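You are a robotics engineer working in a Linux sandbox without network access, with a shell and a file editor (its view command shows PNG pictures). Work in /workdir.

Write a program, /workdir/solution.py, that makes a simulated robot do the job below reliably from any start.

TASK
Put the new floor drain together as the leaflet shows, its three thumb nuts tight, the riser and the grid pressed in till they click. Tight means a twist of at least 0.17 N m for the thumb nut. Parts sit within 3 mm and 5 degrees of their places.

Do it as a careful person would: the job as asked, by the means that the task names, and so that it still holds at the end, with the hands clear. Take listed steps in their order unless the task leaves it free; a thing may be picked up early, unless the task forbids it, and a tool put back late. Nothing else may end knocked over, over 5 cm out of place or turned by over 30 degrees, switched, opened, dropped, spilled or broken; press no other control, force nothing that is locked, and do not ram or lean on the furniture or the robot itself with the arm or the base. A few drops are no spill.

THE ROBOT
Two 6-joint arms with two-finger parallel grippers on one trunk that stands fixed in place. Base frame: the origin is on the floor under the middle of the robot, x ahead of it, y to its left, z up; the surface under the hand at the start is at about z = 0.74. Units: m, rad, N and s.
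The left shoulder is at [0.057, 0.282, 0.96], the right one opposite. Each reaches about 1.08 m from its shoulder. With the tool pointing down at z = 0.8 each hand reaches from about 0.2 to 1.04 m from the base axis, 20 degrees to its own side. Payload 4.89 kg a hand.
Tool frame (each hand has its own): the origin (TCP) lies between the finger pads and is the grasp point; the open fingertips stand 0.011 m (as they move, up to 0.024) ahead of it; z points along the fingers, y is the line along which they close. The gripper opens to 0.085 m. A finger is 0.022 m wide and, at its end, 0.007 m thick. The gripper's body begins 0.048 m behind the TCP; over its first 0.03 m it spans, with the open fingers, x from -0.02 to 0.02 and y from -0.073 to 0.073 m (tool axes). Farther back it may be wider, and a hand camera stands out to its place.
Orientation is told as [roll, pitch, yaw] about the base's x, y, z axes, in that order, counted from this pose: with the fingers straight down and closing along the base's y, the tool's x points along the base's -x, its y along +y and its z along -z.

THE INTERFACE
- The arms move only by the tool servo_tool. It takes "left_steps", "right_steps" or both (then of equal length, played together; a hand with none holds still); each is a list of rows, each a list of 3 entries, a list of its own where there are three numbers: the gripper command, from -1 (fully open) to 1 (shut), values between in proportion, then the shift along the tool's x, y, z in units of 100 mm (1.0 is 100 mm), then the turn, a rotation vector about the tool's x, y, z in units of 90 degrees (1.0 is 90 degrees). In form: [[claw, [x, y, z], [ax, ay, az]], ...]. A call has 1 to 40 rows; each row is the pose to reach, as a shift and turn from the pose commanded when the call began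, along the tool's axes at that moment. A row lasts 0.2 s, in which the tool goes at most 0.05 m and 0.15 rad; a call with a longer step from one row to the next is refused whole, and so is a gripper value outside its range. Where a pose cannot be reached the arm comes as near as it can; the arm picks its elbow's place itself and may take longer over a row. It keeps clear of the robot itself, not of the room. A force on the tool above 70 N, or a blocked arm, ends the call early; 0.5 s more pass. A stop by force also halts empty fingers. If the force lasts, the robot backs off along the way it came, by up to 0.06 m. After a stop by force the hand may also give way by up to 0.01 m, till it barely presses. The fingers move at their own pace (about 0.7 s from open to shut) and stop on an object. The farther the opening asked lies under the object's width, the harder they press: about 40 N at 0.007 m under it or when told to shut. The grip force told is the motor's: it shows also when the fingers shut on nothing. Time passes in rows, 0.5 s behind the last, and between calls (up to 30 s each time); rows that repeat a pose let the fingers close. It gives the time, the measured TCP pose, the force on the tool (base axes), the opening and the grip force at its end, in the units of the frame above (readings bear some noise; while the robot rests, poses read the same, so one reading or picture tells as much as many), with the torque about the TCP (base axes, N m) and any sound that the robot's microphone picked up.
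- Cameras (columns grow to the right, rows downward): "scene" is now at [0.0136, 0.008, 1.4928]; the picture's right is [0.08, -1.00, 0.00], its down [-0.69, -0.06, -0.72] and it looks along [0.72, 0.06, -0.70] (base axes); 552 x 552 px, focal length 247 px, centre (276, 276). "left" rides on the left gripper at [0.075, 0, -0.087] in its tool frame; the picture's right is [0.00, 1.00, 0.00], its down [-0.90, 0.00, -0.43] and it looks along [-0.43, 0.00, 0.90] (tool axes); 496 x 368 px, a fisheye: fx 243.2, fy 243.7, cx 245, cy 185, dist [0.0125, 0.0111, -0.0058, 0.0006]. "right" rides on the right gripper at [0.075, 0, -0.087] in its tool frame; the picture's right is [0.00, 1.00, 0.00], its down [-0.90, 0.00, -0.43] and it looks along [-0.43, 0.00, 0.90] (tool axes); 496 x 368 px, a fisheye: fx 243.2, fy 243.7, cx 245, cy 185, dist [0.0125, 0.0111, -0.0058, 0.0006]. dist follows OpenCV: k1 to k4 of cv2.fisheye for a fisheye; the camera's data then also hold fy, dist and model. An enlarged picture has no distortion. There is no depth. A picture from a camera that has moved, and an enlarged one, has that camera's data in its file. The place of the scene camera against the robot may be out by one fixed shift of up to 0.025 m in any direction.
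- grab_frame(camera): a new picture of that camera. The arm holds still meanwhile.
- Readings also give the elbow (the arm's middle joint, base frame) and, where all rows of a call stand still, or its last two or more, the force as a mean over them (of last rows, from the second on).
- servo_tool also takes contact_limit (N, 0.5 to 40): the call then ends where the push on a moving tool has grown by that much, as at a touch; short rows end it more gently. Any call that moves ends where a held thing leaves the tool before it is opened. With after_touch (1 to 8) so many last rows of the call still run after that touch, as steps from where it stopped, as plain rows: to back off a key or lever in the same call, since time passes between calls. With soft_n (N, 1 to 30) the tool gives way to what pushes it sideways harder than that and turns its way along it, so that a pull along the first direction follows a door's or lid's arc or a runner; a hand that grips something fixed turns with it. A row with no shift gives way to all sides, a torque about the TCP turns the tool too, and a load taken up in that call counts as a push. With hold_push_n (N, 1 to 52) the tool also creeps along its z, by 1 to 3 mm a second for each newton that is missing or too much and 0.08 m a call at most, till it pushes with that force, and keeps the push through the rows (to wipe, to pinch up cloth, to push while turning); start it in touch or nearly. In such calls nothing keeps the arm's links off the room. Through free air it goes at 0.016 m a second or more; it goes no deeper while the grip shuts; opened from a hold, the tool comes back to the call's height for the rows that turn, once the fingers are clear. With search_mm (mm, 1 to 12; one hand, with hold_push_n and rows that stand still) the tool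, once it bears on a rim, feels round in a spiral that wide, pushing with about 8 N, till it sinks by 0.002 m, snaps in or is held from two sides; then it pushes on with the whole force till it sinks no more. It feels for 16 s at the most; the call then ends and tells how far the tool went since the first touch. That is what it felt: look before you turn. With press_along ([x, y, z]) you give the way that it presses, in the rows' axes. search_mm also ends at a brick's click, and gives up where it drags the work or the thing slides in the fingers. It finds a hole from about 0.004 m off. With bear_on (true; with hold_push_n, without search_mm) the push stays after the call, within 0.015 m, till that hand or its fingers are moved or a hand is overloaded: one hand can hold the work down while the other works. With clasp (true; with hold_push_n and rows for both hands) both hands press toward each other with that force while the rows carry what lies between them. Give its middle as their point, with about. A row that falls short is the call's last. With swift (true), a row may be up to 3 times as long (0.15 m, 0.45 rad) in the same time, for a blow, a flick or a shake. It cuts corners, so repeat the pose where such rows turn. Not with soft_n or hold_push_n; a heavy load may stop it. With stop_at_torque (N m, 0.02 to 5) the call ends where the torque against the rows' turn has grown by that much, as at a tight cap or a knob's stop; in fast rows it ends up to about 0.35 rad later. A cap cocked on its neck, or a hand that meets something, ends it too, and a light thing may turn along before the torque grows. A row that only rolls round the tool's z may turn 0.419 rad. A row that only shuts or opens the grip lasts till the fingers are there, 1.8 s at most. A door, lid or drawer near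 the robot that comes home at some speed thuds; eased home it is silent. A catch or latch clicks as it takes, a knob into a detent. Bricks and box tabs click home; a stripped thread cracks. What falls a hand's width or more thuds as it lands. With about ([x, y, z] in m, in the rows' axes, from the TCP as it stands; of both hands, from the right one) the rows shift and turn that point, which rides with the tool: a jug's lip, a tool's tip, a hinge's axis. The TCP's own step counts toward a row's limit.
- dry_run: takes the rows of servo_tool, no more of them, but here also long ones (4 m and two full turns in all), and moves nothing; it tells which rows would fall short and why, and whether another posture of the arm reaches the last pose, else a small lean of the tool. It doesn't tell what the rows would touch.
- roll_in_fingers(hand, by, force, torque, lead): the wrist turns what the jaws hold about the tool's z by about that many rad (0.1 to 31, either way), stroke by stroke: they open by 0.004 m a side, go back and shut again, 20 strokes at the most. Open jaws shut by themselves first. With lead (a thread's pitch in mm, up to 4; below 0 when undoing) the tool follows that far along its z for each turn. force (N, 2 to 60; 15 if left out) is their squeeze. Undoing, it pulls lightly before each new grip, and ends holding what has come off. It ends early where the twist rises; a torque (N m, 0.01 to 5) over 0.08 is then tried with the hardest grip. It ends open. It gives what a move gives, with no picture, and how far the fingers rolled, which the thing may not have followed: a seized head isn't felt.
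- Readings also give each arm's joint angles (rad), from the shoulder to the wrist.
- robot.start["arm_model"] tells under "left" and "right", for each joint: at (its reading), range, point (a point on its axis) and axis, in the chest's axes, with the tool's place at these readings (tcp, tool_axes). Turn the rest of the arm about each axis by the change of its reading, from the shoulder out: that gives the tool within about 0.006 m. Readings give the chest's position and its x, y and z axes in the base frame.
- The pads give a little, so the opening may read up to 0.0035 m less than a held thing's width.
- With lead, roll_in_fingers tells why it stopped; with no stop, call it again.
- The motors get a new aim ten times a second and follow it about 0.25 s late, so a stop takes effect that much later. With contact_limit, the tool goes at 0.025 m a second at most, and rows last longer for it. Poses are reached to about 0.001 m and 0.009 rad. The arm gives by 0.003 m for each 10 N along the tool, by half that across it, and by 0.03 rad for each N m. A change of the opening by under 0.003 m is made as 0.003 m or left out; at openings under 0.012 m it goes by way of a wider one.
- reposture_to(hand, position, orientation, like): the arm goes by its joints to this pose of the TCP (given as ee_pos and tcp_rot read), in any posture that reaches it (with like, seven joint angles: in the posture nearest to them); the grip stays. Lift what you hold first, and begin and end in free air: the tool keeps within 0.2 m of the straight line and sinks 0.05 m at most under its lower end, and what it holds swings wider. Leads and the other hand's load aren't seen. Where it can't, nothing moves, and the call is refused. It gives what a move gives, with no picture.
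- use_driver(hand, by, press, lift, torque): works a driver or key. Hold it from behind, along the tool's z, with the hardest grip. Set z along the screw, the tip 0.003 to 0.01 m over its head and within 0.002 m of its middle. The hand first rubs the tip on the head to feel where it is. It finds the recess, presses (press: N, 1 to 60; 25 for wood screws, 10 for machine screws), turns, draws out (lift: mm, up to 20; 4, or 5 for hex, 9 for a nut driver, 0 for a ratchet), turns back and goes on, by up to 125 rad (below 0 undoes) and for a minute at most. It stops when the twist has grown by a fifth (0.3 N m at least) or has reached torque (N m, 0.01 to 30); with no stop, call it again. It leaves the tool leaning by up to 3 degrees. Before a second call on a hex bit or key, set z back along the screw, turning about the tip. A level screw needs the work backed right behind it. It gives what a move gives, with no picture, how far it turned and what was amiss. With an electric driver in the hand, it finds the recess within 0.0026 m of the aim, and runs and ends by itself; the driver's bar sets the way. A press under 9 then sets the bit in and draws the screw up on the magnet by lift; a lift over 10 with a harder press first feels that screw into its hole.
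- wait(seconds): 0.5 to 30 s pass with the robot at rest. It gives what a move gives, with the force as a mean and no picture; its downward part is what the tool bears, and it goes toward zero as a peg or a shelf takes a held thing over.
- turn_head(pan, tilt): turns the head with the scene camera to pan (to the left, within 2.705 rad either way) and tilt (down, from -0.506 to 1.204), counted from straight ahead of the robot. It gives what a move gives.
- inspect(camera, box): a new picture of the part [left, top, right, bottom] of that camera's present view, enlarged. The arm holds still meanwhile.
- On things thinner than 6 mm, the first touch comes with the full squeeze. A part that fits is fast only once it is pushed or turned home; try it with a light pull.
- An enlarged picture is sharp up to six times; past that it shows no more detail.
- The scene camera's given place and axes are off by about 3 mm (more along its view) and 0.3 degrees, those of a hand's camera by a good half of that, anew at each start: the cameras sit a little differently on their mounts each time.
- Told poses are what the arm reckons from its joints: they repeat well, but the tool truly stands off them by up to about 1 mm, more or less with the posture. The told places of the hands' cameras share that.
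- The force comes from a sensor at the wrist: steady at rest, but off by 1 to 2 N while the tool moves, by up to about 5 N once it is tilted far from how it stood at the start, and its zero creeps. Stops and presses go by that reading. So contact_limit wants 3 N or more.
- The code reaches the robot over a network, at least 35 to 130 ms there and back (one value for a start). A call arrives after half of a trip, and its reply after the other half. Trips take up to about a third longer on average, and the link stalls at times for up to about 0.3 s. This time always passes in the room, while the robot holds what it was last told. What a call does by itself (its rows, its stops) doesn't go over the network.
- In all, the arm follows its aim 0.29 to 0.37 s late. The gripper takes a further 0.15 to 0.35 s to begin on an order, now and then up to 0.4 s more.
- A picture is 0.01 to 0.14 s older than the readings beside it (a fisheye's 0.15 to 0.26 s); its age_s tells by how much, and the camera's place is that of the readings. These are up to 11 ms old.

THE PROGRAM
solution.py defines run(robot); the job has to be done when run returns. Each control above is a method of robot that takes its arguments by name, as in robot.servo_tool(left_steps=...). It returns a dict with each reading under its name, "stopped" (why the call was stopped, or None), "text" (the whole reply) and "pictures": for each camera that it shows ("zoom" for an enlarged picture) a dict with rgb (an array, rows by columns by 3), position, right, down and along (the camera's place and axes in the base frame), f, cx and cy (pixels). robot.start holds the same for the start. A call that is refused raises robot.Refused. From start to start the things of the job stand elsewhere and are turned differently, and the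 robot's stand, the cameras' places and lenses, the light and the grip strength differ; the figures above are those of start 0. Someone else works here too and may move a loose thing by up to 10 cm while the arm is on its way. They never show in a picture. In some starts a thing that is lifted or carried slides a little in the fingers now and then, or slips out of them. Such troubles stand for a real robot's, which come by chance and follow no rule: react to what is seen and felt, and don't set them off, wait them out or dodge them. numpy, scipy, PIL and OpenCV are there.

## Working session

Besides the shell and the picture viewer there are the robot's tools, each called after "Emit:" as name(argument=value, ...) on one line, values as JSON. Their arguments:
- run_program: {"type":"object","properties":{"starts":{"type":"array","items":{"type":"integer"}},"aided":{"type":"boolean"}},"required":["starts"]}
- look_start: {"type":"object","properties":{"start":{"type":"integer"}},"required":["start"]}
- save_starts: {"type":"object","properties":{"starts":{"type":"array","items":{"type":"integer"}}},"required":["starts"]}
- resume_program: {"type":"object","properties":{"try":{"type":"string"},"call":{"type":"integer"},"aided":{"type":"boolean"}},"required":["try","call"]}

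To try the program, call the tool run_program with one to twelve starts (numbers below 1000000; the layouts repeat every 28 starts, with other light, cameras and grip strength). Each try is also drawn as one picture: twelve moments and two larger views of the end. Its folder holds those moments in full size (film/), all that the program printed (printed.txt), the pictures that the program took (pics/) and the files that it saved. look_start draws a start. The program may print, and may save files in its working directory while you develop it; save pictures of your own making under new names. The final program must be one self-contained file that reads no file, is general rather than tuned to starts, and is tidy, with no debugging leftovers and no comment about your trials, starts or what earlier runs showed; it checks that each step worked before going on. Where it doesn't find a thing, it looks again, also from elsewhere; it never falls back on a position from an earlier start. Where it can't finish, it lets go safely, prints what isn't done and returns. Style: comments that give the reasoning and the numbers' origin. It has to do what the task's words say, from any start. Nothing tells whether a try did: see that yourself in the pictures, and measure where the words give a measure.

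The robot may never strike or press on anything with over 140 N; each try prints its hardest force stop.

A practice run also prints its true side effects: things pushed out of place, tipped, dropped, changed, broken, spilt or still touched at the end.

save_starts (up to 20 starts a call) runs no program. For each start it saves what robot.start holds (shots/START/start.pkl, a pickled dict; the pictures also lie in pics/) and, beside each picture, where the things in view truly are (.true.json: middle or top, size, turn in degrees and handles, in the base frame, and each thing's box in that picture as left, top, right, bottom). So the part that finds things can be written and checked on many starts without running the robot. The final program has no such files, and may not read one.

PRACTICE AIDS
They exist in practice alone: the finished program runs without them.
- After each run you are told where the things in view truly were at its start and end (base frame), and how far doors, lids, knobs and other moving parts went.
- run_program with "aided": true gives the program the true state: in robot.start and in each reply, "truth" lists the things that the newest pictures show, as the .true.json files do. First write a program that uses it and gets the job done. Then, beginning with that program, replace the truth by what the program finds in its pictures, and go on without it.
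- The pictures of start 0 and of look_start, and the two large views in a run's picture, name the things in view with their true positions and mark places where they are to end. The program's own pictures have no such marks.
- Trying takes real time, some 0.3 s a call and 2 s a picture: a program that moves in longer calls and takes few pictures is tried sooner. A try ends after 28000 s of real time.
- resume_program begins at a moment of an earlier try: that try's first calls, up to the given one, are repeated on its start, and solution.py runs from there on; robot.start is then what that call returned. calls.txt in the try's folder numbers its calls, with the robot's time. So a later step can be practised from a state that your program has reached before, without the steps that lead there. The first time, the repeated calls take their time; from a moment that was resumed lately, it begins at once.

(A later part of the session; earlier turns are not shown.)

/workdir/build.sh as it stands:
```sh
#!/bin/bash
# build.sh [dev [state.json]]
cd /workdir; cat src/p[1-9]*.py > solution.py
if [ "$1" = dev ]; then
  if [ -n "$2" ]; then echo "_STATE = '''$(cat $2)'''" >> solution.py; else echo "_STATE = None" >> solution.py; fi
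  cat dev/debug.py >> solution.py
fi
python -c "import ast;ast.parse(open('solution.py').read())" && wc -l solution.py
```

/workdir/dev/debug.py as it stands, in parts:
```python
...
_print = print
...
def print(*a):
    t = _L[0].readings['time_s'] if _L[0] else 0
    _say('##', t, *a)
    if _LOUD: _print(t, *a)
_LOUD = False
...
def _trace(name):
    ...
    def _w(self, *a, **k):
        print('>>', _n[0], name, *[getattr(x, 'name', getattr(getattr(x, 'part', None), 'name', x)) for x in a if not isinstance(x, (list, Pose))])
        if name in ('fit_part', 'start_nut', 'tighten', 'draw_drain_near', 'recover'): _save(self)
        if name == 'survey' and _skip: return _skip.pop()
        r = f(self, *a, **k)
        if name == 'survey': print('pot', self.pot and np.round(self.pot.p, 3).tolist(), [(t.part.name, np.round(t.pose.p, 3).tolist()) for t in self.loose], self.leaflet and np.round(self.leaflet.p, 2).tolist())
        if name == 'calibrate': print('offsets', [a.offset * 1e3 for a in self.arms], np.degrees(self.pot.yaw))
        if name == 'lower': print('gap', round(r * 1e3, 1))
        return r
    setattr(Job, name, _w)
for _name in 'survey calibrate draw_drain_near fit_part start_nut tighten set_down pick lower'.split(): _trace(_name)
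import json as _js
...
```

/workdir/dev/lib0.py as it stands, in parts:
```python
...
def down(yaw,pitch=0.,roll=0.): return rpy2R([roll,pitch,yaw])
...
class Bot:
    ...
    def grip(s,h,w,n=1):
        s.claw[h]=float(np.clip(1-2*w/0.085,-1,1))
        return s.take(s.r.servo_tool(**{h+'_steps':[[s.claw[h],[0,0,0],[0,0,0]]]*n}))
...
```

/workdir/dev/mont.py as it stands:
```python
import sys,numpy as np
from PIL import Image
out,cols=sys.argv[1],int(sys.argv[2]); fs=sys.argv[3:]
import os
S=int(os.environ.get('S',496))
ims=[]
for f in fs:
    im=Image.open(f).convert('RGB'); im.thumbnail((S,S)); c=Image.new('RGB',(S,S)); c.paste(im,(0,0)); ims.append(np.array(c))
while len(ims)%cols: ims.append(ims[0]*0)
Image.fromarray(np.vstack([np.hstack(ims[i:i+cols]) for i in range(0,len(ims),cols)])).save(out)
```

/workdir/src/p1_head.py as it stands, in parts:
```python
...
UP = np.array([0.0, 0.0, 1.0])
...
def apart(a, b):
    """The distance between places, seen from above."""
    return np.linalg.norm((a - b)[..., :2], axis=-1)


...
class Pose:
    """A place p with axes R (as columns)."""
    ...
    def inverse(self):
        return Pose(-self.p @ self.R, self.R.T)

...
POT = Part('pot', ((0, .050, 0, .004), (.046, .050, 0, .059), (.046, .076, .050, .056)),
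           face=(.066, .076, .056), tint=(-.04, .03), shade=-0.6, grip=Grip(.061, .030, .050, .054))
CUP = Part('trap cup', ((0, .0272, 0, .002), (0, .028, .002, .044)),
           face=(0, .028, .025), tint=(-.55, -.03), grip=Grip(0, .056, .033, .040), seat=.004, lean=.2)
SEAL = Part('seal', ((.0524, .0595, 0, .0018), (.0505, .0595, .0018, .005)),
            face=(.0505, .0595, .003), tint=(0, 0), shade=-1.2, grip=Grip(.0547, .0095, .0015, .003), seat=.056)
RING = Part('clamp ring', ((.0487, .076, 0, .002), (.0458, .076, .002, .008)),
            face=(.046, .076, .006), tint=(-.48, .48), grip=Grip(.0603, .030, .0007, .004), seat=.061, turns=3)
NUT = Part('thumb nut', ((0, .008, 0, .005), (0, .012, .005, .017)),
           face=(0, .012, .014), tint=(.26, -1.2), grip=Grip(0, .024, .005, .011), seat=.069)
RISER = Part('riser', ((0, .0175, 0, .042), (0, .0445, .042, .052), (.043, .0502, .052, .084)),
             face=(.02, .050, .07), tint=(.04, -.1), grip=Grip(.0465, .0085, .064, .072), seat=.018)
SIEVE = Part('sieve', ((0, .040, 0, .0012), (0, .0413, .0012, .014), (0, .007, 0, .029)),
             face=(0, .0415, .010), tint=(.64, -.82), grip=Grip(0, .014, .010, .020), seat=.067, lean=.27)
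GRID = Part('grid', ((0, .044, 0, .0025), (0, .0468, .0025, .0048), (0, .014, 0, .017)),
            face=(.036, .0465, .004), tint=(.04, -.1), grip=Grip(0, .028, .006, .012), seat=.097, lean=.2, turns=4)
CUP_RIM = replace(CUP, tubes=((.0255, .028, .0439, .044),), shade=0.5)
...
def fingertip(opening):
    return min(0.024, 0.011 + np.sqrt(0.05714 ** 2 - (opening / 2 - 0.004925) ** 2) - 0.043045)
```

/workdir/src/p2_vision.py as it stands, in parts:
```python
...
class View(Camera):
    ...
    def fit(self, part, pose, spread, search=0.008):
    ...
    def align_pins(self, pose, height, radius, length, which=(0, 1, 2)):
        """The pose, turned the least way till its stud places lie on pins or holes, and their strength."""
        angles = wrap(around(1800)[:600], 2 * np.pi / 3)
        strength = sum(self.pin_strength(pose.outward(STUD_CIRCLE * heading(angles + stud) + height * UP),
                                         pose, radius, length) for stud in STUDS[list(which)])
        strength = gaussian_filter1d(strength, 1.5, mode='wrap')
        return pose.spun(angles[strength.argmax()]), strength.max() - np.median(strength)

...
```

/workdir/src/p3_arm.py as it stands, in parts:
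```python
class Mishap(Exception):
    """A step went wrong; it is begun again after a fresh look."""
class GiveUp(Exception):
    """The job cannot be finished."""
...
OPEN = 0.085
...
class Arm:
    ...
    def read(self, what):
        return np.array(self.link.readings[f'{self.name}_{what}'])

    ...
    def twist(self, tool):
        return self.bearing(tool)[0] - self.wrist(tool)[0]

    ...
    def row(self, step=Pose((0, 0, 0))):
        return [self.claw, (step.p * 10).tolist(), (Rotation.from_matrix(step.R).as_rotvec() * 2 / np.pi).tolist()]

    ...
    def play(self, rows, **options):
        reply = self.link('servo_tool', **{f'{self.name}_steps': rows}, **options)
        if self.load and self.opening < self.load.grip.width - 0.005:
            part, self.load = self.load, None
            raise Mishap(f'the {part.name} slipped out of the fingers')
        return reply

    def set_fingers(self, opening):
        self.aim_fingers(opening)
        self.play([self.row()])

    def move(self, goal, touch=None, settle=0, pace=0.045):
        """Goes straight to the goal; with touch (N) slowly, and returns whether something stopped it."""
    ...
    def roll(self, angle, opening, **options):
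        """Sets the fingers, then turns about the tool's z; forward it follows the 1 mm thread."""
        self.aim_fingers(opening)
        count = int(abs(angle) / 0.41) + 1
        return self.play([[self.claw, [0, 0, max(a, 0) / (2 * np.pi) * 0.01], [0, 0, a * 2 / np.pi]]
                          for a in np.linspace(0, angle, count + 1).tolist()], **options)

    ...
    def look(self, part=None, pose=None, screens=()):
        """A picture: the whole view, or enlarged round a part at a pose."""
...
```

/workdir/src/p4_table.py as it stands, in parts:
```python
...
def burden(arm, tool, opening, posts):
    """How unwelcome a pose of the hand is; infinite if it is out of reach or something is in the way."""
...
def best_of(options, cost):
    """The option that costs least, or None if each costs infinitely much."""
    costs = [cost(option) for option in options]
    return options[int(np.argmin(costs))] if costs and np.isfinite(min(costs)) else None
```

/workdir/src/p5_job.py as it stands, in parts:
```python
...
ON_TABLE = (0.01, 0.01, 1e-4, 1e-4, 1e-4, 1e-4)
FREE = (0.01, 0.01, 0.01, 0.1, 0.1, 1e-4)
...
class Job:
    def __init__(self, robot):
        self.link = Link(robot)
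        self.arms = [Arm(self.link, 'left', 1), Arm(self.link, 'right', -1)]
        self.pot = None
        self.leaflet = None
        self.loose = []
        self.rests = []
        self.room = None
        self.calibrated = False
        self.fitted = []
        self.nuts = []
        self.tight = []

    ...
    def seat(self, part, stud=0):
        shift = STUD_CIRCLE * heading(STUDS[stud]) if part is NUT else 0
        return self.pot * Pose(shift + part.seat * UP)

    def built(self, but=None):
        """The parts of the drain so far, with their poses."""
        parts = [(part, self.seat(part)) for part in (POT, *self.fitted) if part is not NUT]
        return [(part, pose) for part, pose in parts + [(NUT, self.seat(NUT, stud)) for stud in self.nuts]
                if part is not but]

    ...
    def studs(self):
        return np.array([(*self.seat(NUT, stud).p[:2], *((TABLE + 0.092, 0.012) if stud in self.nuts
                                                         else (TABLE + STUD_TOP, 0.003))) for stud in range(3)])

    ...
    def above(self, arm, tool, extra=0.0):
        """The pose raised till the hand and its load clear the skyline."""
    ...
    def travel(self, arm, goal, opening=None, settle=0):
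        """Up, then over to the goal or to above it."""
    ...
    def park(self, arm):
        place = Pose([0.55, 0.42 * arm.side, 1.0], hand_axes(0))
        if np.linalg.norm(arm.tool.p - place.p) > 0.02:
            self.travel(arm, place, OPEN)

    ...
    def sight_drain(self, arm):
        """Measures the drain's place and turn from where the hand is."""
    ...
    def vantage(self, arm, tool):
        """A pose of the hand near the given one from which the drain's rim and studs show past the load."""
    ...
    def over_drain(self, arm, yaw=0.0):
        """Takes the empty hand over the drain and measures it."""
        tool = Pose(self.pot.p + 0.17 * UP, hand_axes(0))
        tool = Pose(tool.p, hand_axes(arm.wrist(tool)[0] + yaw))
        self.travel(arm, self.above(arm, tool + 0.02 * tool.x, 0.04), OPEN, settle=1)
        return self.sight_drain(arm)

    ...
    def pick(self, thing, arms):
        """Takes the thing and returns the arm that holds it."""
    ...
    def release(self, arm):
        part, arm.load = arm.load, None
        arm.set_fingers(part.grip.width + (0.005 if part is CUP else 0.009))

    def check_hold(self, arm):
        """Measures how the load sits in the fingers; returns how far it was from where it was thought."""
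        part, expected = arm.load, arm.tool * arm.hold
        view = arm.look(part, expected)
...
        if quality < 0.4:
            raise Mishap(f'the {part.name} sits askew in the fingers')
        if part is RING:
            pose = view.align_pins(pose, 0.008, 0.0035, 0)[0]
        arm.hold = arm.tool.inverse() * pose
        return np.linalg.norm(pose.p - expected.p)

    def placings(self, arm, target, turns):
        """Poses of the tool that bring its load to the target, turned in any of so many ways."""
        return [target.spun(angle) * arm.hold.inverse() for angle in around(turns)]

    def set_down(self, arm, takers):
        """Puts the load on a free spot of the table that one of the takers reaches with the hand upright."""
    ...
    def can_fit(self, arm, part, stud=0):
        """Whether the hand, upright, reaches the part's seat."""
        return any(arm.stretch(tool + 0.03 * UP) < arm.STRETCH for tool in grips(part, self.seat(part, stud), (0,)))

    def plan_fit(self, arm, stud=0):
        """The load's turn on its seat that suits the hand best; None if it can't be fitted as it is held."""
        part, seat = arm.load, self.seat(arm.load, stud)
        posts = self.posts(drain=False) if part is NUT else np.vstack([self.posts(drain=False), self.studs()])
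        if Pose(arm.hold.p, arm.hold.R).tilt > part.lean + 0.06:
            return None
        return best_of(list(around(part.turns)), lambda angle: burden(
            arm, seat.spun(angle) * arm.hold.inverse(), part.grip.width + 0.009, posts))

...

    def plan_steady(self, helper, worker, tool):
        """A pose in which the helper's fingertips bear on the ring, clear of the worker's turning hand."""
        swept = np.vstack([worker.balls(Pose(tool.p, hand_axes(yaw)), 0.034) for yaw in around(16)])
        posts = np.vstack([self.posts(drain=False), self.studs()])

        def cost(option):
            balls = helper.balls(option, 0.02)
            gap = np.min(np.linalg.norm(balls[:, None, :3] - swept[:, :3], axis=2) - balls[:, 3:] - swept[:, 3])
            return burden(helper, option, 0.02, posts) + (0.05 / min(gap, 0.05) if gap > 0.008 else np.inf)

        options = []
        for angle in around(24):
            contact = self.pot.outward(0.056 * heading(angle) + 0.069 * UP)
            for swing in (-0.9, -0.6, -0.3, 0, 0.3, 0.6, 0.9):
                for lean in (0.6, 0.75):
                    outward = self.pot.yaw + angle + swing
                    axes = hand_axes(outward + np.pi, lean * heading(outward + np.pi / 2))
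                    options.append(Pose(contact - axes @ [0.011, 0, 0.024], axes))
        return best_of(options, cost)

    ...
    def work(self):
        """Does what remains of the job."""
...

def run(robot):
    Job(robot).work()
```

```bash
cd /workdir; ./lg 019_start3 8 60
```

```text
   fit thumb nut q=0.93 p=[0.6896,-0.158,0.7401] moved(tool)=[-2.2 -2.6 -0.1] tilt=0.0 err [ 0.6 -0.   0.6] tilt 0 yaw 54.0
81 t=134.4 r move<grasp<pick p=[0.689,-0.1582,0.8045] r=[0,0,-1.05] F=[0.1,-0.2,0.3] Mz=0.02 w=0.04 g=0.0   
82 t=136.7 r move<grasp<pick p=[0.6892,-0.1583,0.7689] r=[0,0,-1.04] F=[1.1,-0.3,0.5] Mz=0.03 w=0.04 g=0.0 {'cl': 5}  
83 t=138.3 r set_fingers<grasp<pick p=[0.6891,-0.1583,0.7689] r=[0,0,-1.04] F=[0.9,-0.4,0.4] Mz=0.04 w=0.0237 g=37.9   
84 t=140.0 r move<travel<bring p=[0.6895,-0.1584,0.8738] r=[0,0,-1.04] F=[0.5,-0.7,-1.0] Mz=-0.01 w=0.0237 g=37.5   
85 t=142.9 r move<travel<bring p=[0.8347,0276,0.9236] r=[0,0,0.29] F=[-0.1,-0.1,-0.4] Mz=0.0 w=0.0237 g=37.5   
   fit thumb nut q=0.74 p=[0.8351,0276,0.8949] moved(tool)=[-0.4 -0.3 -0. ] tilt=0.2 err [ 0.1  0.4 -0.6] tilt 0 yaw 130.0
   fit clamp ring q=0.95 p=[0.8067,0495,0.8008] moved(tool)=[ 0.4  0.5 -0.6] tilt=0.0 err [-0.3  0.5 -0.2] tilt 0 yaw -84.0
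   pins yaw=6.6 turned=-0.2 k=2.26
88 t=144.8 r start_nut<work<_run_code p=[0.8348,0278,0.9238] r=[0,0,0.29] F=[-0.3,-0.3,-0.5] Mz=0.0 w=0.0237 g=37.6   
## 144.8 >> 88 lower right 0.006 3
89 t=146.3 r move<travel<lower p=[0.7419,0571,0.8746] r=[0,0,0.29] F=[0.9,0.1,-0.6] Mz=0.0 w=0.0237 g=37.9   
90 t=147.3 r move<lower<start_nut p=[0.7432,0559,0.8488] r=[0,0,0.29] F=[0.8,0.0,0.3] Mz=0.02 w=0.0237 g=38.1   
91 t=148.6 r move<lower<start_nut p=[0.743,0572,0.8429] r=[0,0,0.29] F=[0.9,-0.3,1.9] Mz=0.03 w=0.0237 g=37.9 {'cl': 3} STOP touch
## 148.6 gap 5.4
92 t=151.2 r roll<start_nut<work p=[0.7429,0568,0.8429] r=[0,0,3.06] F=[0.3,1.0,0.1] Mz=-0.06 w=0.0237 g=37.6   
93 t=155.8 r roll<start_nut<work p=[0.743,0567,0.842] r=[0,0,-2.43] F=[0.2,0.1,0.5] Mz=0.03 w=0.0237 g=37.8 {'stop_at_torque': 0.06}  
94 t=157.3 r move<start_nut<work p=[0.7431,0569,0.8431] r=[0,0,-2.43] F=[-0.2,0.5,-2.8] Mz=-0.01 w=0.0237 g=37.9   
95 t=158.9 r move<start_nut<work p=[0.7433,057,0.8464] r=[0,0,-2.43] F=[0.5,-0.1,-2.4] Mz=-0.01 w=0.0237 g=37.7   
96 t=160.5 r move<start_nut<work p=[0.7425,057,0.8474] r=[0,0,-2.43] F=[0.2,0.2,-2.3] Mz=0.02 w=0.0237 g=37.7   
97 t=161.5 r move<start_nut<work p=[0.7438,0561,0.8434] r=[0,0,-2.43] F=[1.6,-0.3,0.6] Mz=0.02 w=0.0237 g=37.9   
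98 t=165.8 r roll<start_nut<work p=[0.7437,0563,0.843] r=[0,0,3.06] F=[0.7,0.4,0] Mz=0.01 w=0.0343 g=0.1   
99 t=172.6 r roll<start_nut<work p=[0.7431,0557,0.8423] r=[0,0,-2.44] F=[0,0,0.2] Mz=0.03 w=0.0239 g=23.1 {'stop_at_torque': 0.06}  
100 t=176.8 r roll<start_nut<work p=[0.743,0555,0.8421] r=[0,0,3.06] F=[0.7,-0.1,0.1] Mz=0.01 w=0.0341 g=0.0   
101 t=183.2 r roll<start_nut<work p=[0.7429,0561,0.8415] r=[0,0,-2.43] F=[0.2,-0.4,-0.1] Mz=0.02 w=0.0237 g=25.1 {'stop_at_torque': 0.06}  
102 t=187.3 r roll<start_nut<work p=[0.7429,0559,0.8415] r=[0,0,3.06] F=[0.5,0.2,-0.2] Mz=0.03 w=0.0335 g=0.0   
103 t=192.3 r roll<start_nut<work p=[0.7432,0565,0.8406] r=[0,0,-2.44] F=[-0.6,0.4,-0.4] Mz=0.04 w=0.0239 g=23.2 {'stop_at_torque': 0.06}  
104 t=193.7 r set_fingers<start_nut<work p=[0.7432,0565,0.8406] r=[0,0,-2.44] F=[-0.3,0.4,-0.2] Mz=0.01 w=0.0341 g=0.1   
## 193.7 >> 104 draw_drain_near
## 193.7 >> 104 start_nut
## 193.7 >> 104 pick thumb nut
105 t=194.7 r move<travel<park p=[0.743,0563,0.8695] r=[0,0,-2.44] F=[-0.4,-0.5,0.6] Mz=-0.02 w=0.0341 g=0.1   
106 t=199.1 r move<travel<park p=[0.5503,-0.4201,1.0009] r=[0,0,0] F=[0.1,-0.2,0] Mz=0.0 w=0.0853 g=0.0   
107 t=201.9 l move<travel<pick p=[0.6386,0.0916,0.8697] r=[0,0,-0.26] F=[0.0,0.5,-0.4] Mz=0.0 w=0.0853 g=0.1   
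   fit thumb nut q=0.88 p=[0.6376,0.0917,0.7399] moved(tool)=[ 1.4 -0.6  0.1] tilt=0.0 err [-0.4 -0.3  0.4] tilt 0 yaw 70.0
109 t=203.9 l move<grasp<pick p=[0.6377,0.0915,0.8039] r=[0,0,-0.26] F=[0.2,-0.1,0.2] Mz=0.0 w=0.04 g=0.1   
110 t=206.1 l move<grasp<pick p=[0.6377,0.0915,0.7697] r=[0,0,-0.26] F=[-0.2,-0.3,0.8] Mz=0.01 w=0.04 g=0.1 {'cl': 5}  
111 t=207.5 l set_fingers<grasp<pick p=[0.6377,0.0915,0.7697] r=[0,0,-0.26] F=[-0.1,-0.3,0.9] Mz=0.01 w=0.0239 g=38.1   
112 t=209.4 l move<travel<bring p=[0.6373,0.0916,0.8739] r=[0,0,-0.26] F=[0.0,0.1,-0.5] Mz=-0.01 w=0.0239 g=38.1   
113 t=211.6 l move<travel<bring p=[0.8708,0.0265,0.8764] r=[0,0,-0.32] F=[-0.1,-0.5,-0.5] Mz=-0.01 w=0.0239 g=37.4   
   fit thumb nut q=0.74 p=[0.8713,0.0268,0.8466] moved(tool)=[-0.5  0.3  0. ] tilt=0.3 err [ 0.3 -0.3 -0.9] tilt 0 yaw 67.0
   fit clamp ring q=0.05 p=[0.8033,0487,0.8008] moved(tool)=[ 3.5 -0.3 -0. ] tilt=0.0 
Traceback (most recent call last):
```

View /workdir/runs/019_start3/film.png

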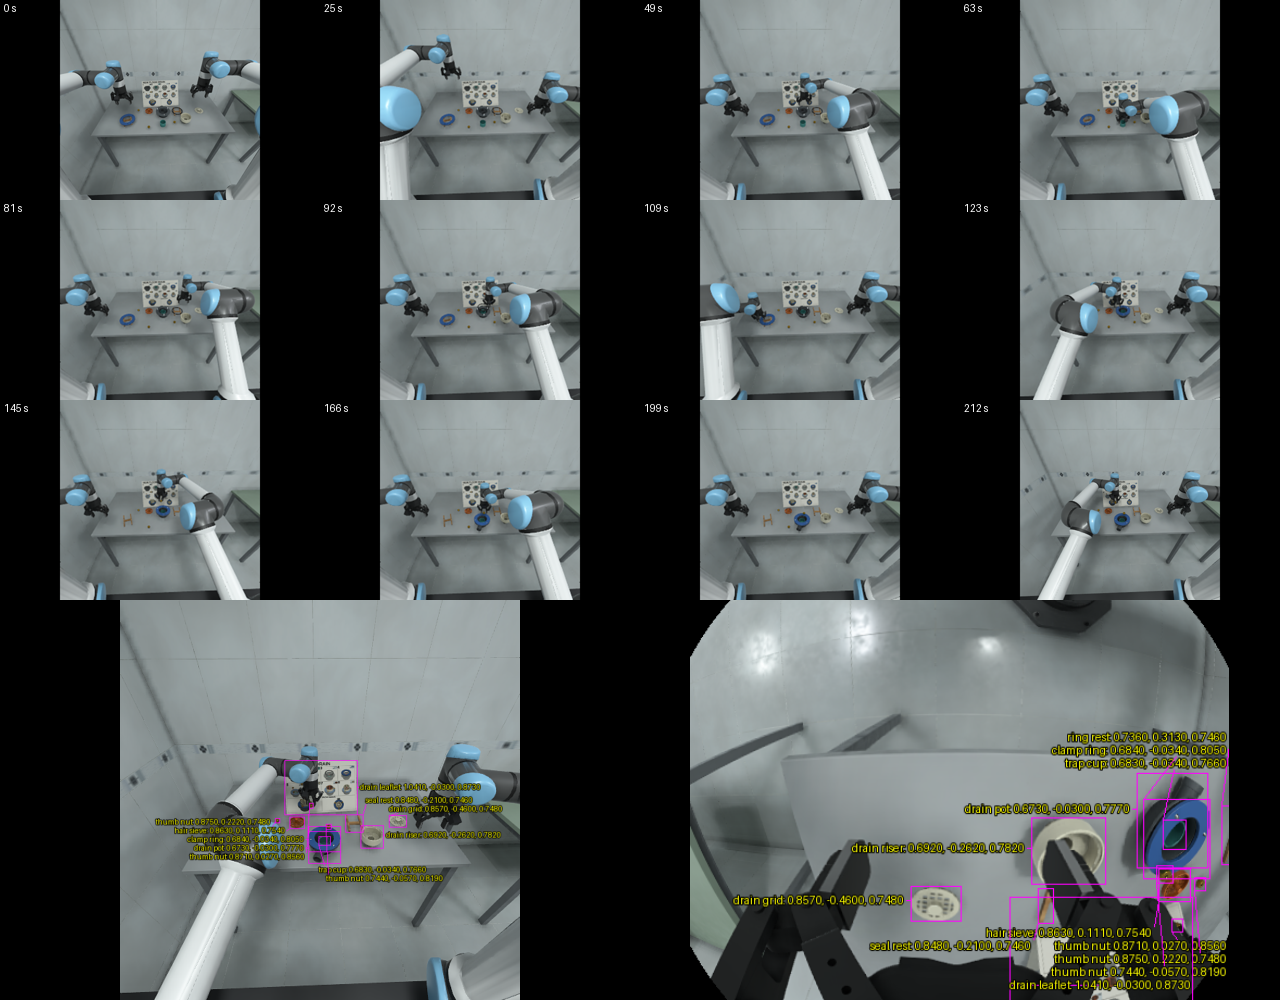

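```bash
cd /workdir; python - <<'EOF'
J='src/p5_job.py'
s=open(J).read()
a=s.index("    def plan_fit("); b=s.index("    def plan_steady")
s=s[:a]+'''    def plan_fit(self, arm, stud):
        """The tool's pose that puts the load on its seat; None if it can't be fitted as it is held."""
        part = arm.load
        if arm.hold.tilt > part.lean + 0.06:
            return None
        tools = self.placings(arm, self.seat(part, stud), part.turns)
        if part is NUT:
            return best_of(tools, lambda tool: abs(arm.twist(tool) - 2.6))
        posts = np.vstack([self.posts(drain=False), self.studs()])
        return best_of(tools, lambda tool: burden(arm, tool, part.grip.width + 0.009, posts))

    def line_up(self, arm, stud):
        """Measures load and drain from one place near the seat, so that the camera's errors cancel."""
        tool = self.plan_fit(arm, stud)
        if tool:
            self.travel(arm, self.vantage(arm, self.above(arm, tool)), settle=1)
            if self.check_hold(arm):
                self.sight_drain(arm)
                return self.plan_fit(arm, stud)

    def lower(self, arm, tool):
        """Lowers the load onto its seat; returns whether it got there."""
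        entry, slack = {CUP: (0.055, 0.002), SEAL: (0.019, 0.005), RING: (0.014, 0.004), NUT: (0.006, 0.008),
                        RISER: (0.055, 0.008), SIEVE: (0.036, 0.004), GRID: (0.006, 0.006)}[arm.load]
        self.travel(arm, tool)
        arm.move(tool + (entry + 0.006) * UP, settle=3)
        free = arm.read('wrist_force')[2]
        arm.move(tool + -0.004 * UP, touch=4)
        print('gap', round((arm.tool.p[2] - tool.p[2]) * 1e3, 1))
        return arm.tool.p[2] - tool.p[2] < slack and (arm.load is not NUT or self.catch_thread(arm, free))

    def bring(self, thing, stud=0):
        """Takes the thing to its seat; returns the arm, which still holds it."""
        part, arm = thing.part, None
        for _ in range(6):
            takers = [arm for arm in self.arms if self.can_fit(arm, part, stud)]
            if not takers:
                raise GiveUp(f'the seat of the {part.name} is out of reach')
            near = [arm for arm in takers if apart(arm.base, thing.pose.p) < 0.9 + part.grip.radius + 0.3 * part.lean]
            arm = arm or self.pick(thing, near or self.arms)
            tool = arm in takers and self.line_up(arm, stud)
            if not tool:
                thing, arm = self.set_down(arm, takers), None
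            elif self.lower(arm, tool):
                return arm
        raise Mishap(f'the {part.name} does not go onto its seat')

    def fit_part(self, part):
        arm = self.bring(self.find_loose(part))
        if part is GRID:
            self.press(arm)
        self.release(arm)
        self.fitted.append(part)
        if part is RISER:
            self.over_drain(arm)
            tool = Pose(self.seat(RISER).p + (RISER.height - fingertip(OPEN)) * UP, arm.tool.R)
            arm.move(tool + 0.01 * UP)
            arm.move(tool + -0.002 * UP, touch=5)
            self.press(arm)
        self.over_drain(arm)
        screens = [screen for screen in self.built(but=part) if screen[0] in (POT, RISER, RING)]
        pose, quality = arm.look(part, self.seat(part), screens).fit(CUP_RIM if part is CUP else part, self.seat(part), FREE, 0.004)
        print('seated', part.name, (pose.p - self.seat(part).p) * 1e3, round(np.degrees(pose.tilt), 1), round(quality, 2))

    def press(self, arm):
        for force in (22, 32, 42):
            reply = arm.play([arm.row()] * 5, hold_push_n=force, press_along=(-UP @ arm.tool.R).tolist())
            if reply.get('heard'):
                return True
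        return False

    def find_loose(self, part):
        things = [thing for thing in self.loose if thing.part is part]
        if not things:
            raise Mishap(f'no loose {part.name} is to be seen')
        return things[0]

    # ---- The thumb nuts

    def catch_thread(self, arm, free):
        """Turns the nut by one stroke; returns whether a light pull then shows that it holds."""
        arm.roll(arm.twist(arm.tool) + 2.75, 0.018, stop_at_torque=0.06)
        level = arm.tool
        arm.move(level + 0.004 * UP, settle=3)
        print('pull', round(free - arm.read('wrist_force')[2], 1))
        caught = free - arm.read('wrist_force')[2] > 1.0
        if caught:
            arm.move(level)
        return caught

    def start_nut(self):
        """Sets a nut on a free stud and runs it most of the way down."""
        self.find_loose(NUT)
        pairs = [(thing, stud) for thing in self.loose if thing.part is NUT for stud in range(3) if stud not in self.nuts]
        thing, stud = min(pairs, key=lambda pair: min(
            max(apart(arm.base, pair[0].pose.p), 0.89) + max(apart(arm.base, self.seat(NUT, pair[1]).p), 0.89)
            for arm in self.arms) * 10 + apart(pair[0].pose.p, self.seat(NUT, pair[1]).p))
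        arm = self.bring(thing, stud)
        arm.load = None
        self.fitted.append(NUT)
        self.nuts.append(stud)
        for _ in range(3):
            arm.roll(arm.twist(arm.tool) - 2.75, 0.034)
            if arm.roll(5.5, 0.019, stop_at_torque=0.06)['stopped']:
                break
        arm.set_fingers(0.034)

'''+s[b:]
a=s.index("    def check_hold("); b=s.index("    def placings")
s=s[:a]+'''    def check_hold(self, arm):
        """Measures how the load sits in the fingers; returns whether that is now known well enough."""
        part, expected = arm.load, arm.tool * arm.hold
        view = arm.look(part, expected)
        spread = ON_TABLE if part is NUT else (0.005, 0.005, 0.005, 0.05, 0.05, 1e-4)
        pose, quality = view.fit(part, expected, spread, 0.005)
        if quality < 0.4:
            return False
        if part is RING:
            pose = view.align_pins(pose, 0.008, 0.0035, 0)[0]
        if part is NUT and apart(pose.p, arm.tool.p) > 0.0015:
            return False
        arm.hold = arm.tool.inverse() * pose
        return True

'''+s[b:]
a=s.index("\n\ndef run(robot)")
s=s[:a]+'''
    def recover(self):
        """Frees both hands."""
        for arm in self.arms:
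            if arm.load:
                self.set_down(arm, self.arms)
            elif arm.read('finger_force') > 5:
                arm.set_fingers(min(arm.opening + 0.009, OPEN))
        for arm in sorted(self.arms, key=lambda arm: apart(arm.tool.p, self.pot.p) if self.pot else 0):
            self.park(arm)

    def run(self):
        for attempt in range(6):
            try:
                if attempt:
                    self.recover()
                return self.work()
            except Mishap as mishap:
                print(f'Looking afresh: {mishap}.')


def run(robot):
    Job(robot).run()
'''
open(J,'w').write(s)
D='dev/debug.py'
s=open(D).read()
s=s.replace("        if name == 'lower': print('gap', round(r * 1e3, 1))\n","").replace("pick lower'","pick recover'").replace("'draw_drain_near', 'recover')","'recover')").replace("calibrate draw_drain_near","calibrate")
s=s.replace("    if _LOUD: _print(t, *a)","    if str(a[0]).startswith(('Look','Not','The')): _print(t, *a)")
open(D,'w').write(s)
EOF
./build.sh dev
```

```text
1216 solution.py
```

Emit:
run_program(starts=[0,3,4,1], aided=true)

```text
start 0: the program ran to its end; ended at 143 s after 84 calls; force stops 0; side effects: drain nut2 is still touched; picture: runs/020_start0/film.png
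truly, at the start (base frame, m): drain pot middle [0.772, 0.075, 0.777], turned -168.0 degrees; trap cup middle [0.828, 0.248, 0.762], turned 159.0 degrees; flange seal middle [0.84, -0.139, 0.754], turned -82.0 degrees; clamp ring middle [0.698, 0.415, 0.756], turned -105.0 degrees; hair sieve middle [0.935, 0.151, 0.754], turned 8.0 degrees; thumb nut middle [0.957, 0.347, 0.748], turned 156.0 degrees; thumb nut middle [0.742, 0.253, 0.748], turned 103.0 degrees; thumb nut middle [0.603, 0.079, 0.748], turned 147.0 degrees; drain riser middle [0.684, -0.116, 0.782], turned 87.0 degrees; drain grid middle [0.696, -0.251, 0.748], turned 94.0 degrees; seal rest middle [0.84, -0.139, 0.746], turned -82.0 degrees; ring rest middle [0.698, 0.415, 0.746], turned -105.0 degrees
truly, at the end (base frame, m): drain pot middle [0.771, 0.075, 0.777], turned -167.0 degrees; trap cup middle [0.768, 0.086, 0.766], turned 146.0 degrees; flange seal middle [0.769, 0.087, 0.798], turned -59.0 degrees; clamp ring middle [0.768, 0.086, 0.805], turned -168.0 degrees; hair sieve middle [0.935, 0.151, 0.754], turned 8.0 degrees; thumb nut middle [0.957, 0.347, 0.748], turned 156.0 degrees; thumb nut middle [0.783, 0.18, 0.85], turned -112.0 degrees; thumb nut middle [0.603, 0.079, 0.748], turned 147.0 degrees; drain riser middle [0.684, -0.116, 0.782], turned 87.0 degrees; drain grid middle [0.696, -0.251, 0.748], turned 94.0 degrees; ring rest middle [0.698, 0.415, 0.746], turned -105.0 degrees; seal rest middle [0.84, -0.139, 0.746], turned -82.0 degrees; drain leaflet middle [1.137, 0.115, 0.873], turned -83.0 degrees
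e "solution.py", line 35, in apart
    return np.linalg.norm((a - b)[..., :2], axis=-1)
                           ~~^~~
ValueError: operands could not be broadcast together with shapes (117,4) (3,)

start 3: the program ran to its end; ended at 145 s after 84 calls; force stops 0; side effects: drain nut3 is still touched; picture: runs/020_start3/film.png
truly, at the start (base frame, m): drain pot middle [0.817, -0.049, 0.777], turned -84.0 degrees; trap cup middle [0.665, -0.041, 0.762], turned -137.0 degrees; flange seal middle [0.848, -0.21, 0.754], turned -90.0 degrees; clamp ring middle [0.736, 0.313, 0.756], turned -73.0 degrees; hair sieve middle [0.863, 0.103, 0.754], turned -1.0 degrees; thumb nut middle [0.638, 0.092, 0.748], turned 70.0 degrees; thumb nut middle [0.875, 0.222, 0.748], turned -177.0 degrees; thumb nut middle [0.689, -0.158, 0.748], turned 54.0 degrees; drain riser middle [0.692, -0.262, 0.782], turned -30.0 degrees; drain grid middle [0.857, -0.46, 0.748], turned 173.0 degrees; ring rest middle [0.736, 0.313, 0.746], turned -73.0 degrees; seal rest middle [0.848, -0.21, 0.746], turned -90.0 degrees
truly, at the end (base frame, m): drain pot middle [0.818, -0.048, 0.777], turned -84.0 degrees; trap cup middle [0.806, -0.05, 0.766], turned -140.0 degrees; flange seal middle [0.807, -0.05, 0.798], turned -94.0 degrees; clamp ring middle [0.807, -0.05, 0.805], turned -83.0 degrees; hair sieve middle [0.863, 0.103, 0.754], turned -1.0 degrees; thumb nut middle [0.638, 0.092, 0.748], turned 70.0 degrees; thumb nut middle [0.875, 0.222, 0.748], turned -177.0 degrees; thumb nut middle [0.744, -0.057, 0.904], turned -80.0 degrees; drain riser middle [0.692, -0.262, 0.782], turned -30.0 degrees; drain grid middle [0.857, -0.46, 0.748], turned 173.0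 degrees; seal rest middle [0.848, -0.21, 0.746], turned -90.0 degrees; drain leaflet middle [1.041, -0.03, 0.873], turned -87.0 degrees; ring rest middle [0.736, 0.313, 0.746], turned -73.0 degrees
e "solution.py", line 35, in apart
    return np.linalg.norm((a - b)[..., :2], axis=-1)
                           ~~^~~
ValueError: operands could not be broadcast together with shapes (117,4) (3,)

start 4: the program ran to its end; ended at 436 s after 215 calls; force stops 2, the hardest at 94 N; side effects: drain clamp is still touched; picture: runs/020_start4/film.png
truly, at the start (base frame, m): drain pot middle [0.769, -0.06, 0.777], turned -90.0 degrees; trap cup middle [0.62, -0.099, 0.762], turned -9.0 degrees; flange seal middle [0.858, -0.304, 0.754], turned -63.0 degrees; clamp ring middle [0.838, 0.232, 0.756], turned -90.0 degrees; hair sieve middle [0.922, -0.061, 0.754], turned -101.0 degrees; thumb nut middle [0.685, 0.072, 0.748], turned 156.0 degrees; thumb nut middle [0.625, -0.167, 0.748], turned 101.0 degrees; thumb nut middle [0.646, 0.005, 0.748], turned -21.0 degrees; drain riser middle [0.679, -0.272, 0.782], turned -127.0 degrees; drain grid middle [0.672, -0.461, 0.748], turned 147.0 degrees; seal rest middle [0.858, -0.304, 0.746], turned -63.0 degrees
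truly, at the end (base frame, m): drain pot middle [0.775, -0.073, 0.778], turned -103.0 degrees; trap cup middle [0.764, -0.07, 0.766], turned -52.0 degrees; clamp ring middle [0.764, -0.071, 0.805], turned -102.0 degrees; hair sieve middle [0.922, -0.061, 0.754], turned -101.0 degrees; thumb nut middle [0.808, -0.024, 0.82], turned 123.0 degrees; thumb nut middle [0.783, -0.132, 0.822], turned -44.0 degrees; thumb nut middle [0.702, -0.056, 0.82], turned -129.0 degrees; drain riser middle [0.679, -0.272, 0.782], turned -127.0 degrees; drain grid middle [0.672, -0.461, 0.748], turned 147.0 degrees; seal rest middle [0.858, -0.305, 0.746], turned -63.0 degrees; ring rest middle [0.838, 0.232, 0.746], turned -90.0 degrees; drain leaflet middle [1.159, -0.182, 0.873], turned -89.0 degrees
43.8 Looking afresh: the pot is not where it was.
352.5 Looking afresh: the right hand fell short of its goal.
354.9 Looking afresh: the left hand was stopped: stopped in row 4 (right hand): the force on the tool passed its limit at 94 N (the readings are from after the stop) (hand on the other arm); the commanded pose is now the measured one.
395.6 Looking afresh: the right hand fell short of its goal.
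397.9 Looking afresh: the left hand was stopped: stopped in row 4 (left hand): the force on the tool passed its limit at 72 N (the readings are from after the stop) (hand on the other arm); the commanded pose is now the measured one.
436.4 Looking afresh: the right hand fell short of its goal.

start 1: the program ran to its end; ended at 186 s after 79 calls; force stops 0; side effects: drain cup is still touched; picture: runs/020_start1/film.png
truly, at the start (base frame, m): drain pot middle [0.863, 0.062, 0.777], turned -90.0 degrees; trap cup middle [1.04, 0.004, 0.762], turned -44.0 degrees; flange seal middle [0.928, -0.163, 0.754], turned -97.0 degrees; clamp ring middle [0.902, 0.372, 0.756], turned -64.0 degrees; hair sieve middle [1.078, 0.265, 0.754], turned -14.0 degrees; thumb nut middle [0.942, 0.175, 0.748], turned -96.0 degrees; thumb nut middle [0.808, 0.199, 0.748], turned 2.0 degrees; thumb nut middle [0.722, 0.132, 0.748], turned -173.0 degrees; drain riser middle [0.759, -0.166, 0.782], turned 114.0 degrees; drain grid middle [0.86, -0.368, 0.748], turned 120.0 degrees; ring rest middle [0.902, 0.372, 0.746], turned -64.0 degrees
truly, at the end (base frame, m): drain pot middle [0.832, 0.048, 0.777], turned -91.0 degrees; trap cup middle [1.04, 0.004, 0.762], turned -44.0 degrees; flange seal middle [0.928, -0.163, 0.754], turned -97.0 degrees; clamp ring middle [0.902, 0.372, 0.756], turned -64.0 degrees; hair sieve middle [1.078, 0.265, 0.754], turned -14.0 degrees; thumb nut middle [0.942, 0.175, 0.748], turned -96.0 degrees; thumb nut middle [0.808, 0.199, 0.748], turned 2.0 degrees; thumb nut middle [0.722, 0.132, 0.748], turned -173.0 degrees; drain riser middle [0.759, -0.166, 0.782], turned 114.0 degrees; drain grid middle [0.86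, -0.368, 0.748], turned 120.0 degrees; drain leaflet middle [1.233, -0.034, 0.873], turned -78.0 degrees; seal rest middle [0.928, -0.163, 0.746], turned -97.0 degrees; ring rest middle [0.902, 0.372, 0.746], turned -64.0 degrees
71.1 Looking afresh: there is no way to take hold of the trap cup.
82.2 Looking afresh: there is no way to take hold of the trap cup.
108.6 Looking afresh: there is no way to take hold of the trap cup.
136.4 Looking afresh: there is no way to take hold of the trap cup.
e "solution.py", line 35, in apart
    return np.linalg.norm((a - b)[..., :2], axis=-1)
                           ~~^~~
ValueError: operands could not be broadcast together with shapes (117,4) (3,)
```

```bash
cd /workdir; grep -h -A1 "fit thumb nut" runs/020_start[034]/log.txt | grep "fit thumb" | cut -c1-150; grep -h "gap\|pull" runs/020_start4/log.txt | tr '\n' ' '; n=$(grep -n ">> .* tighten" runs/020_start4/log.txt | head -1 | cut -d: -f1); echo; W=260 ./lg 020_start4 $n $((n+22))
```

```text
   fit thumb nut q=0.91 p=[0.7413, 0.2526, 0.74] moved(tool)=[-1.  -1.1 -0. ] tilt=0.0 err [-0.7 -0.4  0.5] tilt 0 yaw 103.0
   fit thumb nut q=0.71 p=[0.785, 0.1781, 0.8443] moved(tool)=[ 1.2 -0.2  0. ] tilt=0.2 err [ 2.  -1.9  2.8] tilt 0 yaw -112.0
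   fit thumb nut q=0.92 p=[0.6896, -0.1578, 0.74] moved(tool)=[-2.2 -3.8  0. ] tilt=0.0 err [0.6 0.2 0.5] tilt 0 yaw 54.0
   fit thumb nut q=0.21 p=[0.7441, -0.0564, 0.8959] moved(tool)=[-0.   0.1 -0. ] tilt=0.5 err [0.1 0.5 0.4] tilt 1 yaw -80.0
   fit thumb nut q=0.92 p=[0.6456, 0.0053, 0.7401] moved(tool)=[-0.4 -2.  -0.1] tilt=0.0 err [-0.4  0.3  0.6] tilt 0 yaw -21.0
   fit thumb nut q=0.73 p=[0.6642, -0.0583, 0.8449] moved(tool)=[-1.1  0.5  0. ] tilt=0.1 err [-0.8 -0.3  0.4] tilt 0 yaw 132.0
   fit thumb nut q=0.92 p=[0.6847, 0.0726, 0.7401] moved(tool)=[ 0.  -2.1 -0.1] tilt=0.0 err [-0.3  0.6  0.6] tilt 0 yaw 156.0
   fit thumb nut q=0.74 p=[0.7891, 0.0269, 0.8444] moved(tool)=[-0.7  0.2  0. ] tilt=0.4 err [-0.8 -0.1 -0.1] tilt 1 yaw -63.0
   fit thumb nut q=0.91 p=[0.625, -0.1668, 0.7401] moved(tool)=[-0.  -2.9 -0.1] tilt=0.0 err [0.  0.2 0.6] tilt 0 yaw 101.0
   fit thumb nut q=0.46 p=[0.7186, -0.1329, 0.8947] moved(tool)=[-1.3  0.4 -0. ] tilt=0.0 err [-0.4  0.1  0.2] tilt 0 yaw -78.0
## 120.6 gap -0.1 ## 143.2 gap 1.8 ## 169.4 gap 2.1 ## 191.8 gap 3.4 ## 198.0 pull 2.6 ## 248.6 gap 3.8 ## 254.6 pull 3.6 ## 316.9 gap 5.2 ## 323.5 pull 2.3 
## 332.0 >> 163 tighten 0
164 t=333.3 r move<travel<park p=[0.7784,-0.1317,0.8694] r=[-0.01,01,2.71] F=[-0.2,0.4,-1.1] Mz=-0.02 w=0.0345 g=0.0   
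165 t=338.2 r move<travel<park p=[0.5498,-0.42,1.0006] r=[0,0,0] F=[1.0,0.7,-0.2] Mz=-0.02 w=0.0852 g=0.2   
166 t=342.5 l move<travel<over_drain p=[0.7391,0613,0.9105] r=[0,0,-0.46] F=[-0.9,0.3,-0.2] Mz=-0.02 w=0.0848 g=0.0   
   fit clamp ring q=0.88 p=[0.7566,0706,0.8005] moved(tool)=[0.8 0.2 0.5] tilt=0.0 err [-0.4  0.4 -0.5] tilt 0 yaw -100.0
   pins yaw=-10.8 turned=1.0 k=1.53
168 t=346.5 l move<travel<tighten p=[0.7163,-0.1148,0.8697] r=[0.01,-0.6,0.26] F=[-2.3,1.1,-0.3] Mz=-0.14 w=0.02 g=0.1   
169 t=347.5 l move<tighten<work p=[0.7155,-0.114,0.8424] r=[-0.0,-0.6,0.26] F=[-1.7,0.8,0.1] Mz=-0.09 w=0.02 g=0.0   
170 t=348.9 l move<tighten<work p=[0.7156,-0.114,0.8349] r=[0.0,-0.6,0.26] F=[-0.6,1.2,1.3] Mz=-0.09 w=0.02 g=0.0 {'cl': 4} STOP touch
171 t=350.3 l tighten<work<_run_code p=[0.7154,-0.1143,0.8346] r=[0.0,-0.61,0.26] F=[-2.0,3.0,12.2] Mz=-0.08 w=0.02 g=0.3 {'hold_push_n': 12,'bear_on': True}  
172 t=352.5 r move<travel<tighten p=[0.6988,-0.1845,0.9329] r=[0.02,0,0.21] F=[-1.7,-15.1,12.4] Mz=0.22 w=0.0491 g=0.1   
## 352.5 Looking afresh: the right hand fell short of its goal.
## 352.5 >> 172 recover
173 t=353.6 l move<travel<park p=[0.7145,-0.1105,0.8538] r=[-0.04,-0.62,0.27] F=[-8.2,14.3,-19.2] Mz=-0.71 w=0.02 g=0.0   
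174 t=354.9 l move<travel<park p=[0.6845,0306,0.8835] r=[0.22,-0.5,0.16] F=[13.7,-45.4,-33.9] Mz=1.64 w=0.0836 g=0.0  STOP the force on the tool passed its limit at 94 N (the readings are from after the stop) (hand on the other arm); the comm 
## 354.9 Looking afresh: the left hand was stopped: the force on the tool passed its limit at 94 N (the readings are from after the stop) (hand on the other arm); the commanded pose is now the measured one.
## 354.9 >> 174 recover
175 t=357.1 r set_fingers<recover<_run_code p=[0.6936,-0.1523,0.9538] r=[0.1,0.0,0.2] F=[0.9,-1.4,0.3] Mz=0.03 w=0.0784 g=0.1   
176 t=358.1 l move<travel<park p=[0.6919,0581,0.8689] r=[0.13,-0.54,0.18] F=[-1.6,2.6,-7.5] Mz=-0.16 w=0.0852 g=0.0   
177 t=361.3 l move<travel<park p=[0.549,0.4184,1.0033] r=[-0.0,01,0] F=[-1.0,0.9,0] Mz=-0.02 w=0.0852 g=0.1   
178 t=363.6 r move<travel<park p=[0.5515,-0.4247,0.999] r=[-0.03,01,0.01] F=[1.0,1.2,-0.9] Mz=0.0 w=0.0852 g=0.0   
## 363.6 >> 178 survey
```

```bash
cd /workdir; n=$(grep -n "Looking" runs/020_start4/log.txt | head -1 | cut -d: -f1); ./lg 020_start4 $((n-16)) $((n+1)); echo ------; n=$(grep -n "Looking" runs/020_start1/log.txt | head -1 | cut -d: -f1); ./lg 020_start1 $((n-18)) $((n+1))
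```

```text
   fit pot q=0.90 p=[0.7578,0599,0.7397] moved(tool)=[-0.3 -0.   0.1] tilt=0.0 err [-0.2  0.1  1.2] tilt 0 yaw -90.0
   pins yaw=0.2 turned=0.2 k=2.01
   fit pot q=0.90 p=[0.7578,0599,0.7397] moved(tool)=[-0.  0.  0.] tilt=0.0 err [-0.2  0.1  1.2] tilt 0 yaw -90.0
14 t=36.1 l move<travel<over_drain p=[0.7706,0447,0.91] r=[0,0,-2.25] F=[-1.1,0.6,-0.4] Mz=-0.02 w=0.0852 g=0.0   
   fit pot q=0.67 p=[0.7577,0599,0.7395] moved(tool)=[-0.1 -0.1  0.2] tilt=0.0 err [-0.3  0.1  1. ] tilt 0 yaw -90.0
   pins yaw=0.0 turned=-0.2 k=1.82
   fit pot q=0.68 p=[0.7577,0599,0.7395] moved(tool)=[-0. -0.  0.] tilt=0.0 err [-0.3  0.1  1. ] tilt 0 yaw -90.0
16 t=40.7 l move<travel<park p=[0.5485,0.4201,0.9994] r=[0,0,0] F=[-0.8,-0.3,-0.1] Mz=-0.03 w=0.0852 g=0.1   
17 t=43.8 r move<travel<over_drain p=[0.7579,0409,0.9095] r=[0,0,-1.5] F=[0.5,-1.1,0.3] Mz=-0.01 w=0.0852 g=0.1   
   fit pot q=0.41 p=[0.7584,0572,0.7389] moved(tool)=[2.6 0.9 1.1] tilt=0.0 err [0.4 2.8 0.4] tilt 0 yaw -90.0
   fit pot q=0.46 p=[0.7582,0573,0.7387] moved(tool)=[-1.2 -1.4  1.3] tilt=0.0 err [0.2 2.7 0.2] tilt 0 yaw -90.0
## 43.8 Looking afresh: the pot is not where it was.
## 43.8 >> 21 recover
------
23 t=55.2 r move<travel<park p=[0.5497,-0.42,1.0006] r=[0,0,0] F=[0.0,0.2,0.3] Mz=-0.01 w=0.085 g=0.0   
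24 t=58.3 l move<travel<over_drain p=[0.8327,0.0684,0.9097] r=[0,0,-0.27] F=[0.2,-0.6,0.9] Mz=-0.02 w=0.085 g=0.0   
   fit pot q=0.90 p=[0.8511,0.0631,0.7406] moved(tool)=[ 1.1  0.3 -0.6] tilt=0.0 err [-0.9  1.1  2.1] tilt 0 yaw -90.0
   pins yaw=0.0 turned=0.2 k=1.86
26 t=59.5 l move<travel<draw_drain_near p=[0.8512,0.1236,0.87] r=[0,0,0] F=[0.2,-1.1,0.3] Mz=0.0 w=0.085 g=0.0   
27 t=61.0 l move<grasp<draw_drain_near p=[0.8517,0.1252,0.8494] r=[0,0,01] F=[0.1,-0.4,0.2] Mz=0.02 w=0.0464 g=0.0   
28 t=63.1 l move<grasp<draw_drain_near p=[0.8512,0.1241,0.8144] r=[0,0,0] F=[-0.1,-0.4,0.6] Mz=0.03 w=0.0464 g=0.1 {'cl': 5}  
29 t=65.0 l set_fingers<grasp<draw_drain_near p=[0.8512,0.1241,0.8145] r=[0,0,0] F=[-0.1,-0.2,1.1] Mz=0.02 w=0.0312 g=36.9   
30 t=66.7 l move<draw_drain_near<work p=[0.8212,0.1087,0.8153] r=[0,0,0] F=[0.9,-0.3,-0.4] Mz=0.0 w=0.0312 g=37.2   
31 t=67.9 l set_fingers<release<draw_drain_near p=[0.821,0.1088,0.8157] r=[0,0,0] F=[0.1,-0.5,0] Mz=0.01 w=0.0398 g=0.0   
32 t=69.0 l move<travel<over_drain p=[0.8211,0.1086,0.8698] r=[0,0,0] F=[-0.2,-0.3,-0.8] Mz=0.0 w=0.0398 g=0.0   
33 t=71.1 l move<travel<over_drain p=[0.802,0.0541,0.9104] r=[0,0,-0.29] F=[0.9,0.3,0] Mz=0.01 w=0.085 g=0.1   
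   fit pot q=0.91 p=[0.8205,0.0493,0.7397] moved(tool)=[0.9 1.  0.9] tilt=0.0 err [-0.5  1.2  1.2] tilt 0 yaw -91.0
   pins yaw=-0.4 turned=-0.4 k=1.87
## 71.1 >> 34 fit_part trap cup
## 71.1 >> 34 pick trap cup
## 71.1 Looking afresh: there is no way to take hold of the trap cup.
## 71.1 >> 34 recover
```

```bash
cd /workdir; S=380 python dev/mont.py /tmp/m.jpg 4 runs/020_start4/fit_018.jpg runs/020_start4/fit_015.jpg $(ls runs/020_start3/fit* | tail -1) $(ls runs/020_start0/fit* | tail -1); n=$(grep -n "fit thumb" runs/020_start0/log.txt | head -1 | cut -d: -f1); ./lg 020_start0 $n $((n+8)); ls runs/020_start4/film
```

```text
   fit thumb nut q=0.91 p=[0.7413,0.2526,0.74] moved(tool)=[-1.  -1.1 -0. ] tilt=0.0 err [-0.7 -0.4  0.5] tilt 0 yaw 103.0
79 t=132.6 l move<grasp<pick p=[0.7406,0.2527,0.8037] r=[0,0,0] F=[-0.3,-0.4,0] Mz=0.02 w=0.0395 g=0.0   
80 t=134.8 l move<grasp<pick p=[0.7417,0.2527,0.7689] r=[-0.0,0.01,0] F=[-0.2,-0.3,0.1] Mz=0.03 w=0.0395 g=0.2 {'cl': 5}  
81 t=136.3 l set_fingers<grasp<pick p=[0.7417,0.2527,0.7688] r=[-0.0,0.01,0] F=[-0.4,-0.6,-0.1] Mz=0.02 w=0.0232 g=40.2   
82 t=138.0 l move<travel<line_up p=[0.7413,0.2519,0.8738] r=[-0.0,0.01,0] F=[0.4,-0.2,-1.4] Mz=0.0 w=0.0232 g=40.1   
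83 t=142.6 l move<travel<line_up p=[0.7836,0.1788,0.8731] r=[0,0,2.49] F=[-0.5,-0.3,-0.7] Mz=0.0 w=0.0232 g=39.9   
   fit thumb nut q=0.71 p=[0.785,0.1781,0.8443] moved(tool)=[ 1.2 -0.2  0. ] tilt=0.2 err [ 2.  -1.9  2.8] tilt 0 yaw -112.0
## 142.6 >> 84 set_down left
00_0s.png
01_32s.png
02_73s.png
03_96s.png
04_117s.png
05_146s.png
06_173s.png
07_223s.png
08_266s.png
09_314s.png
10_389s.png
11_436s.png
```

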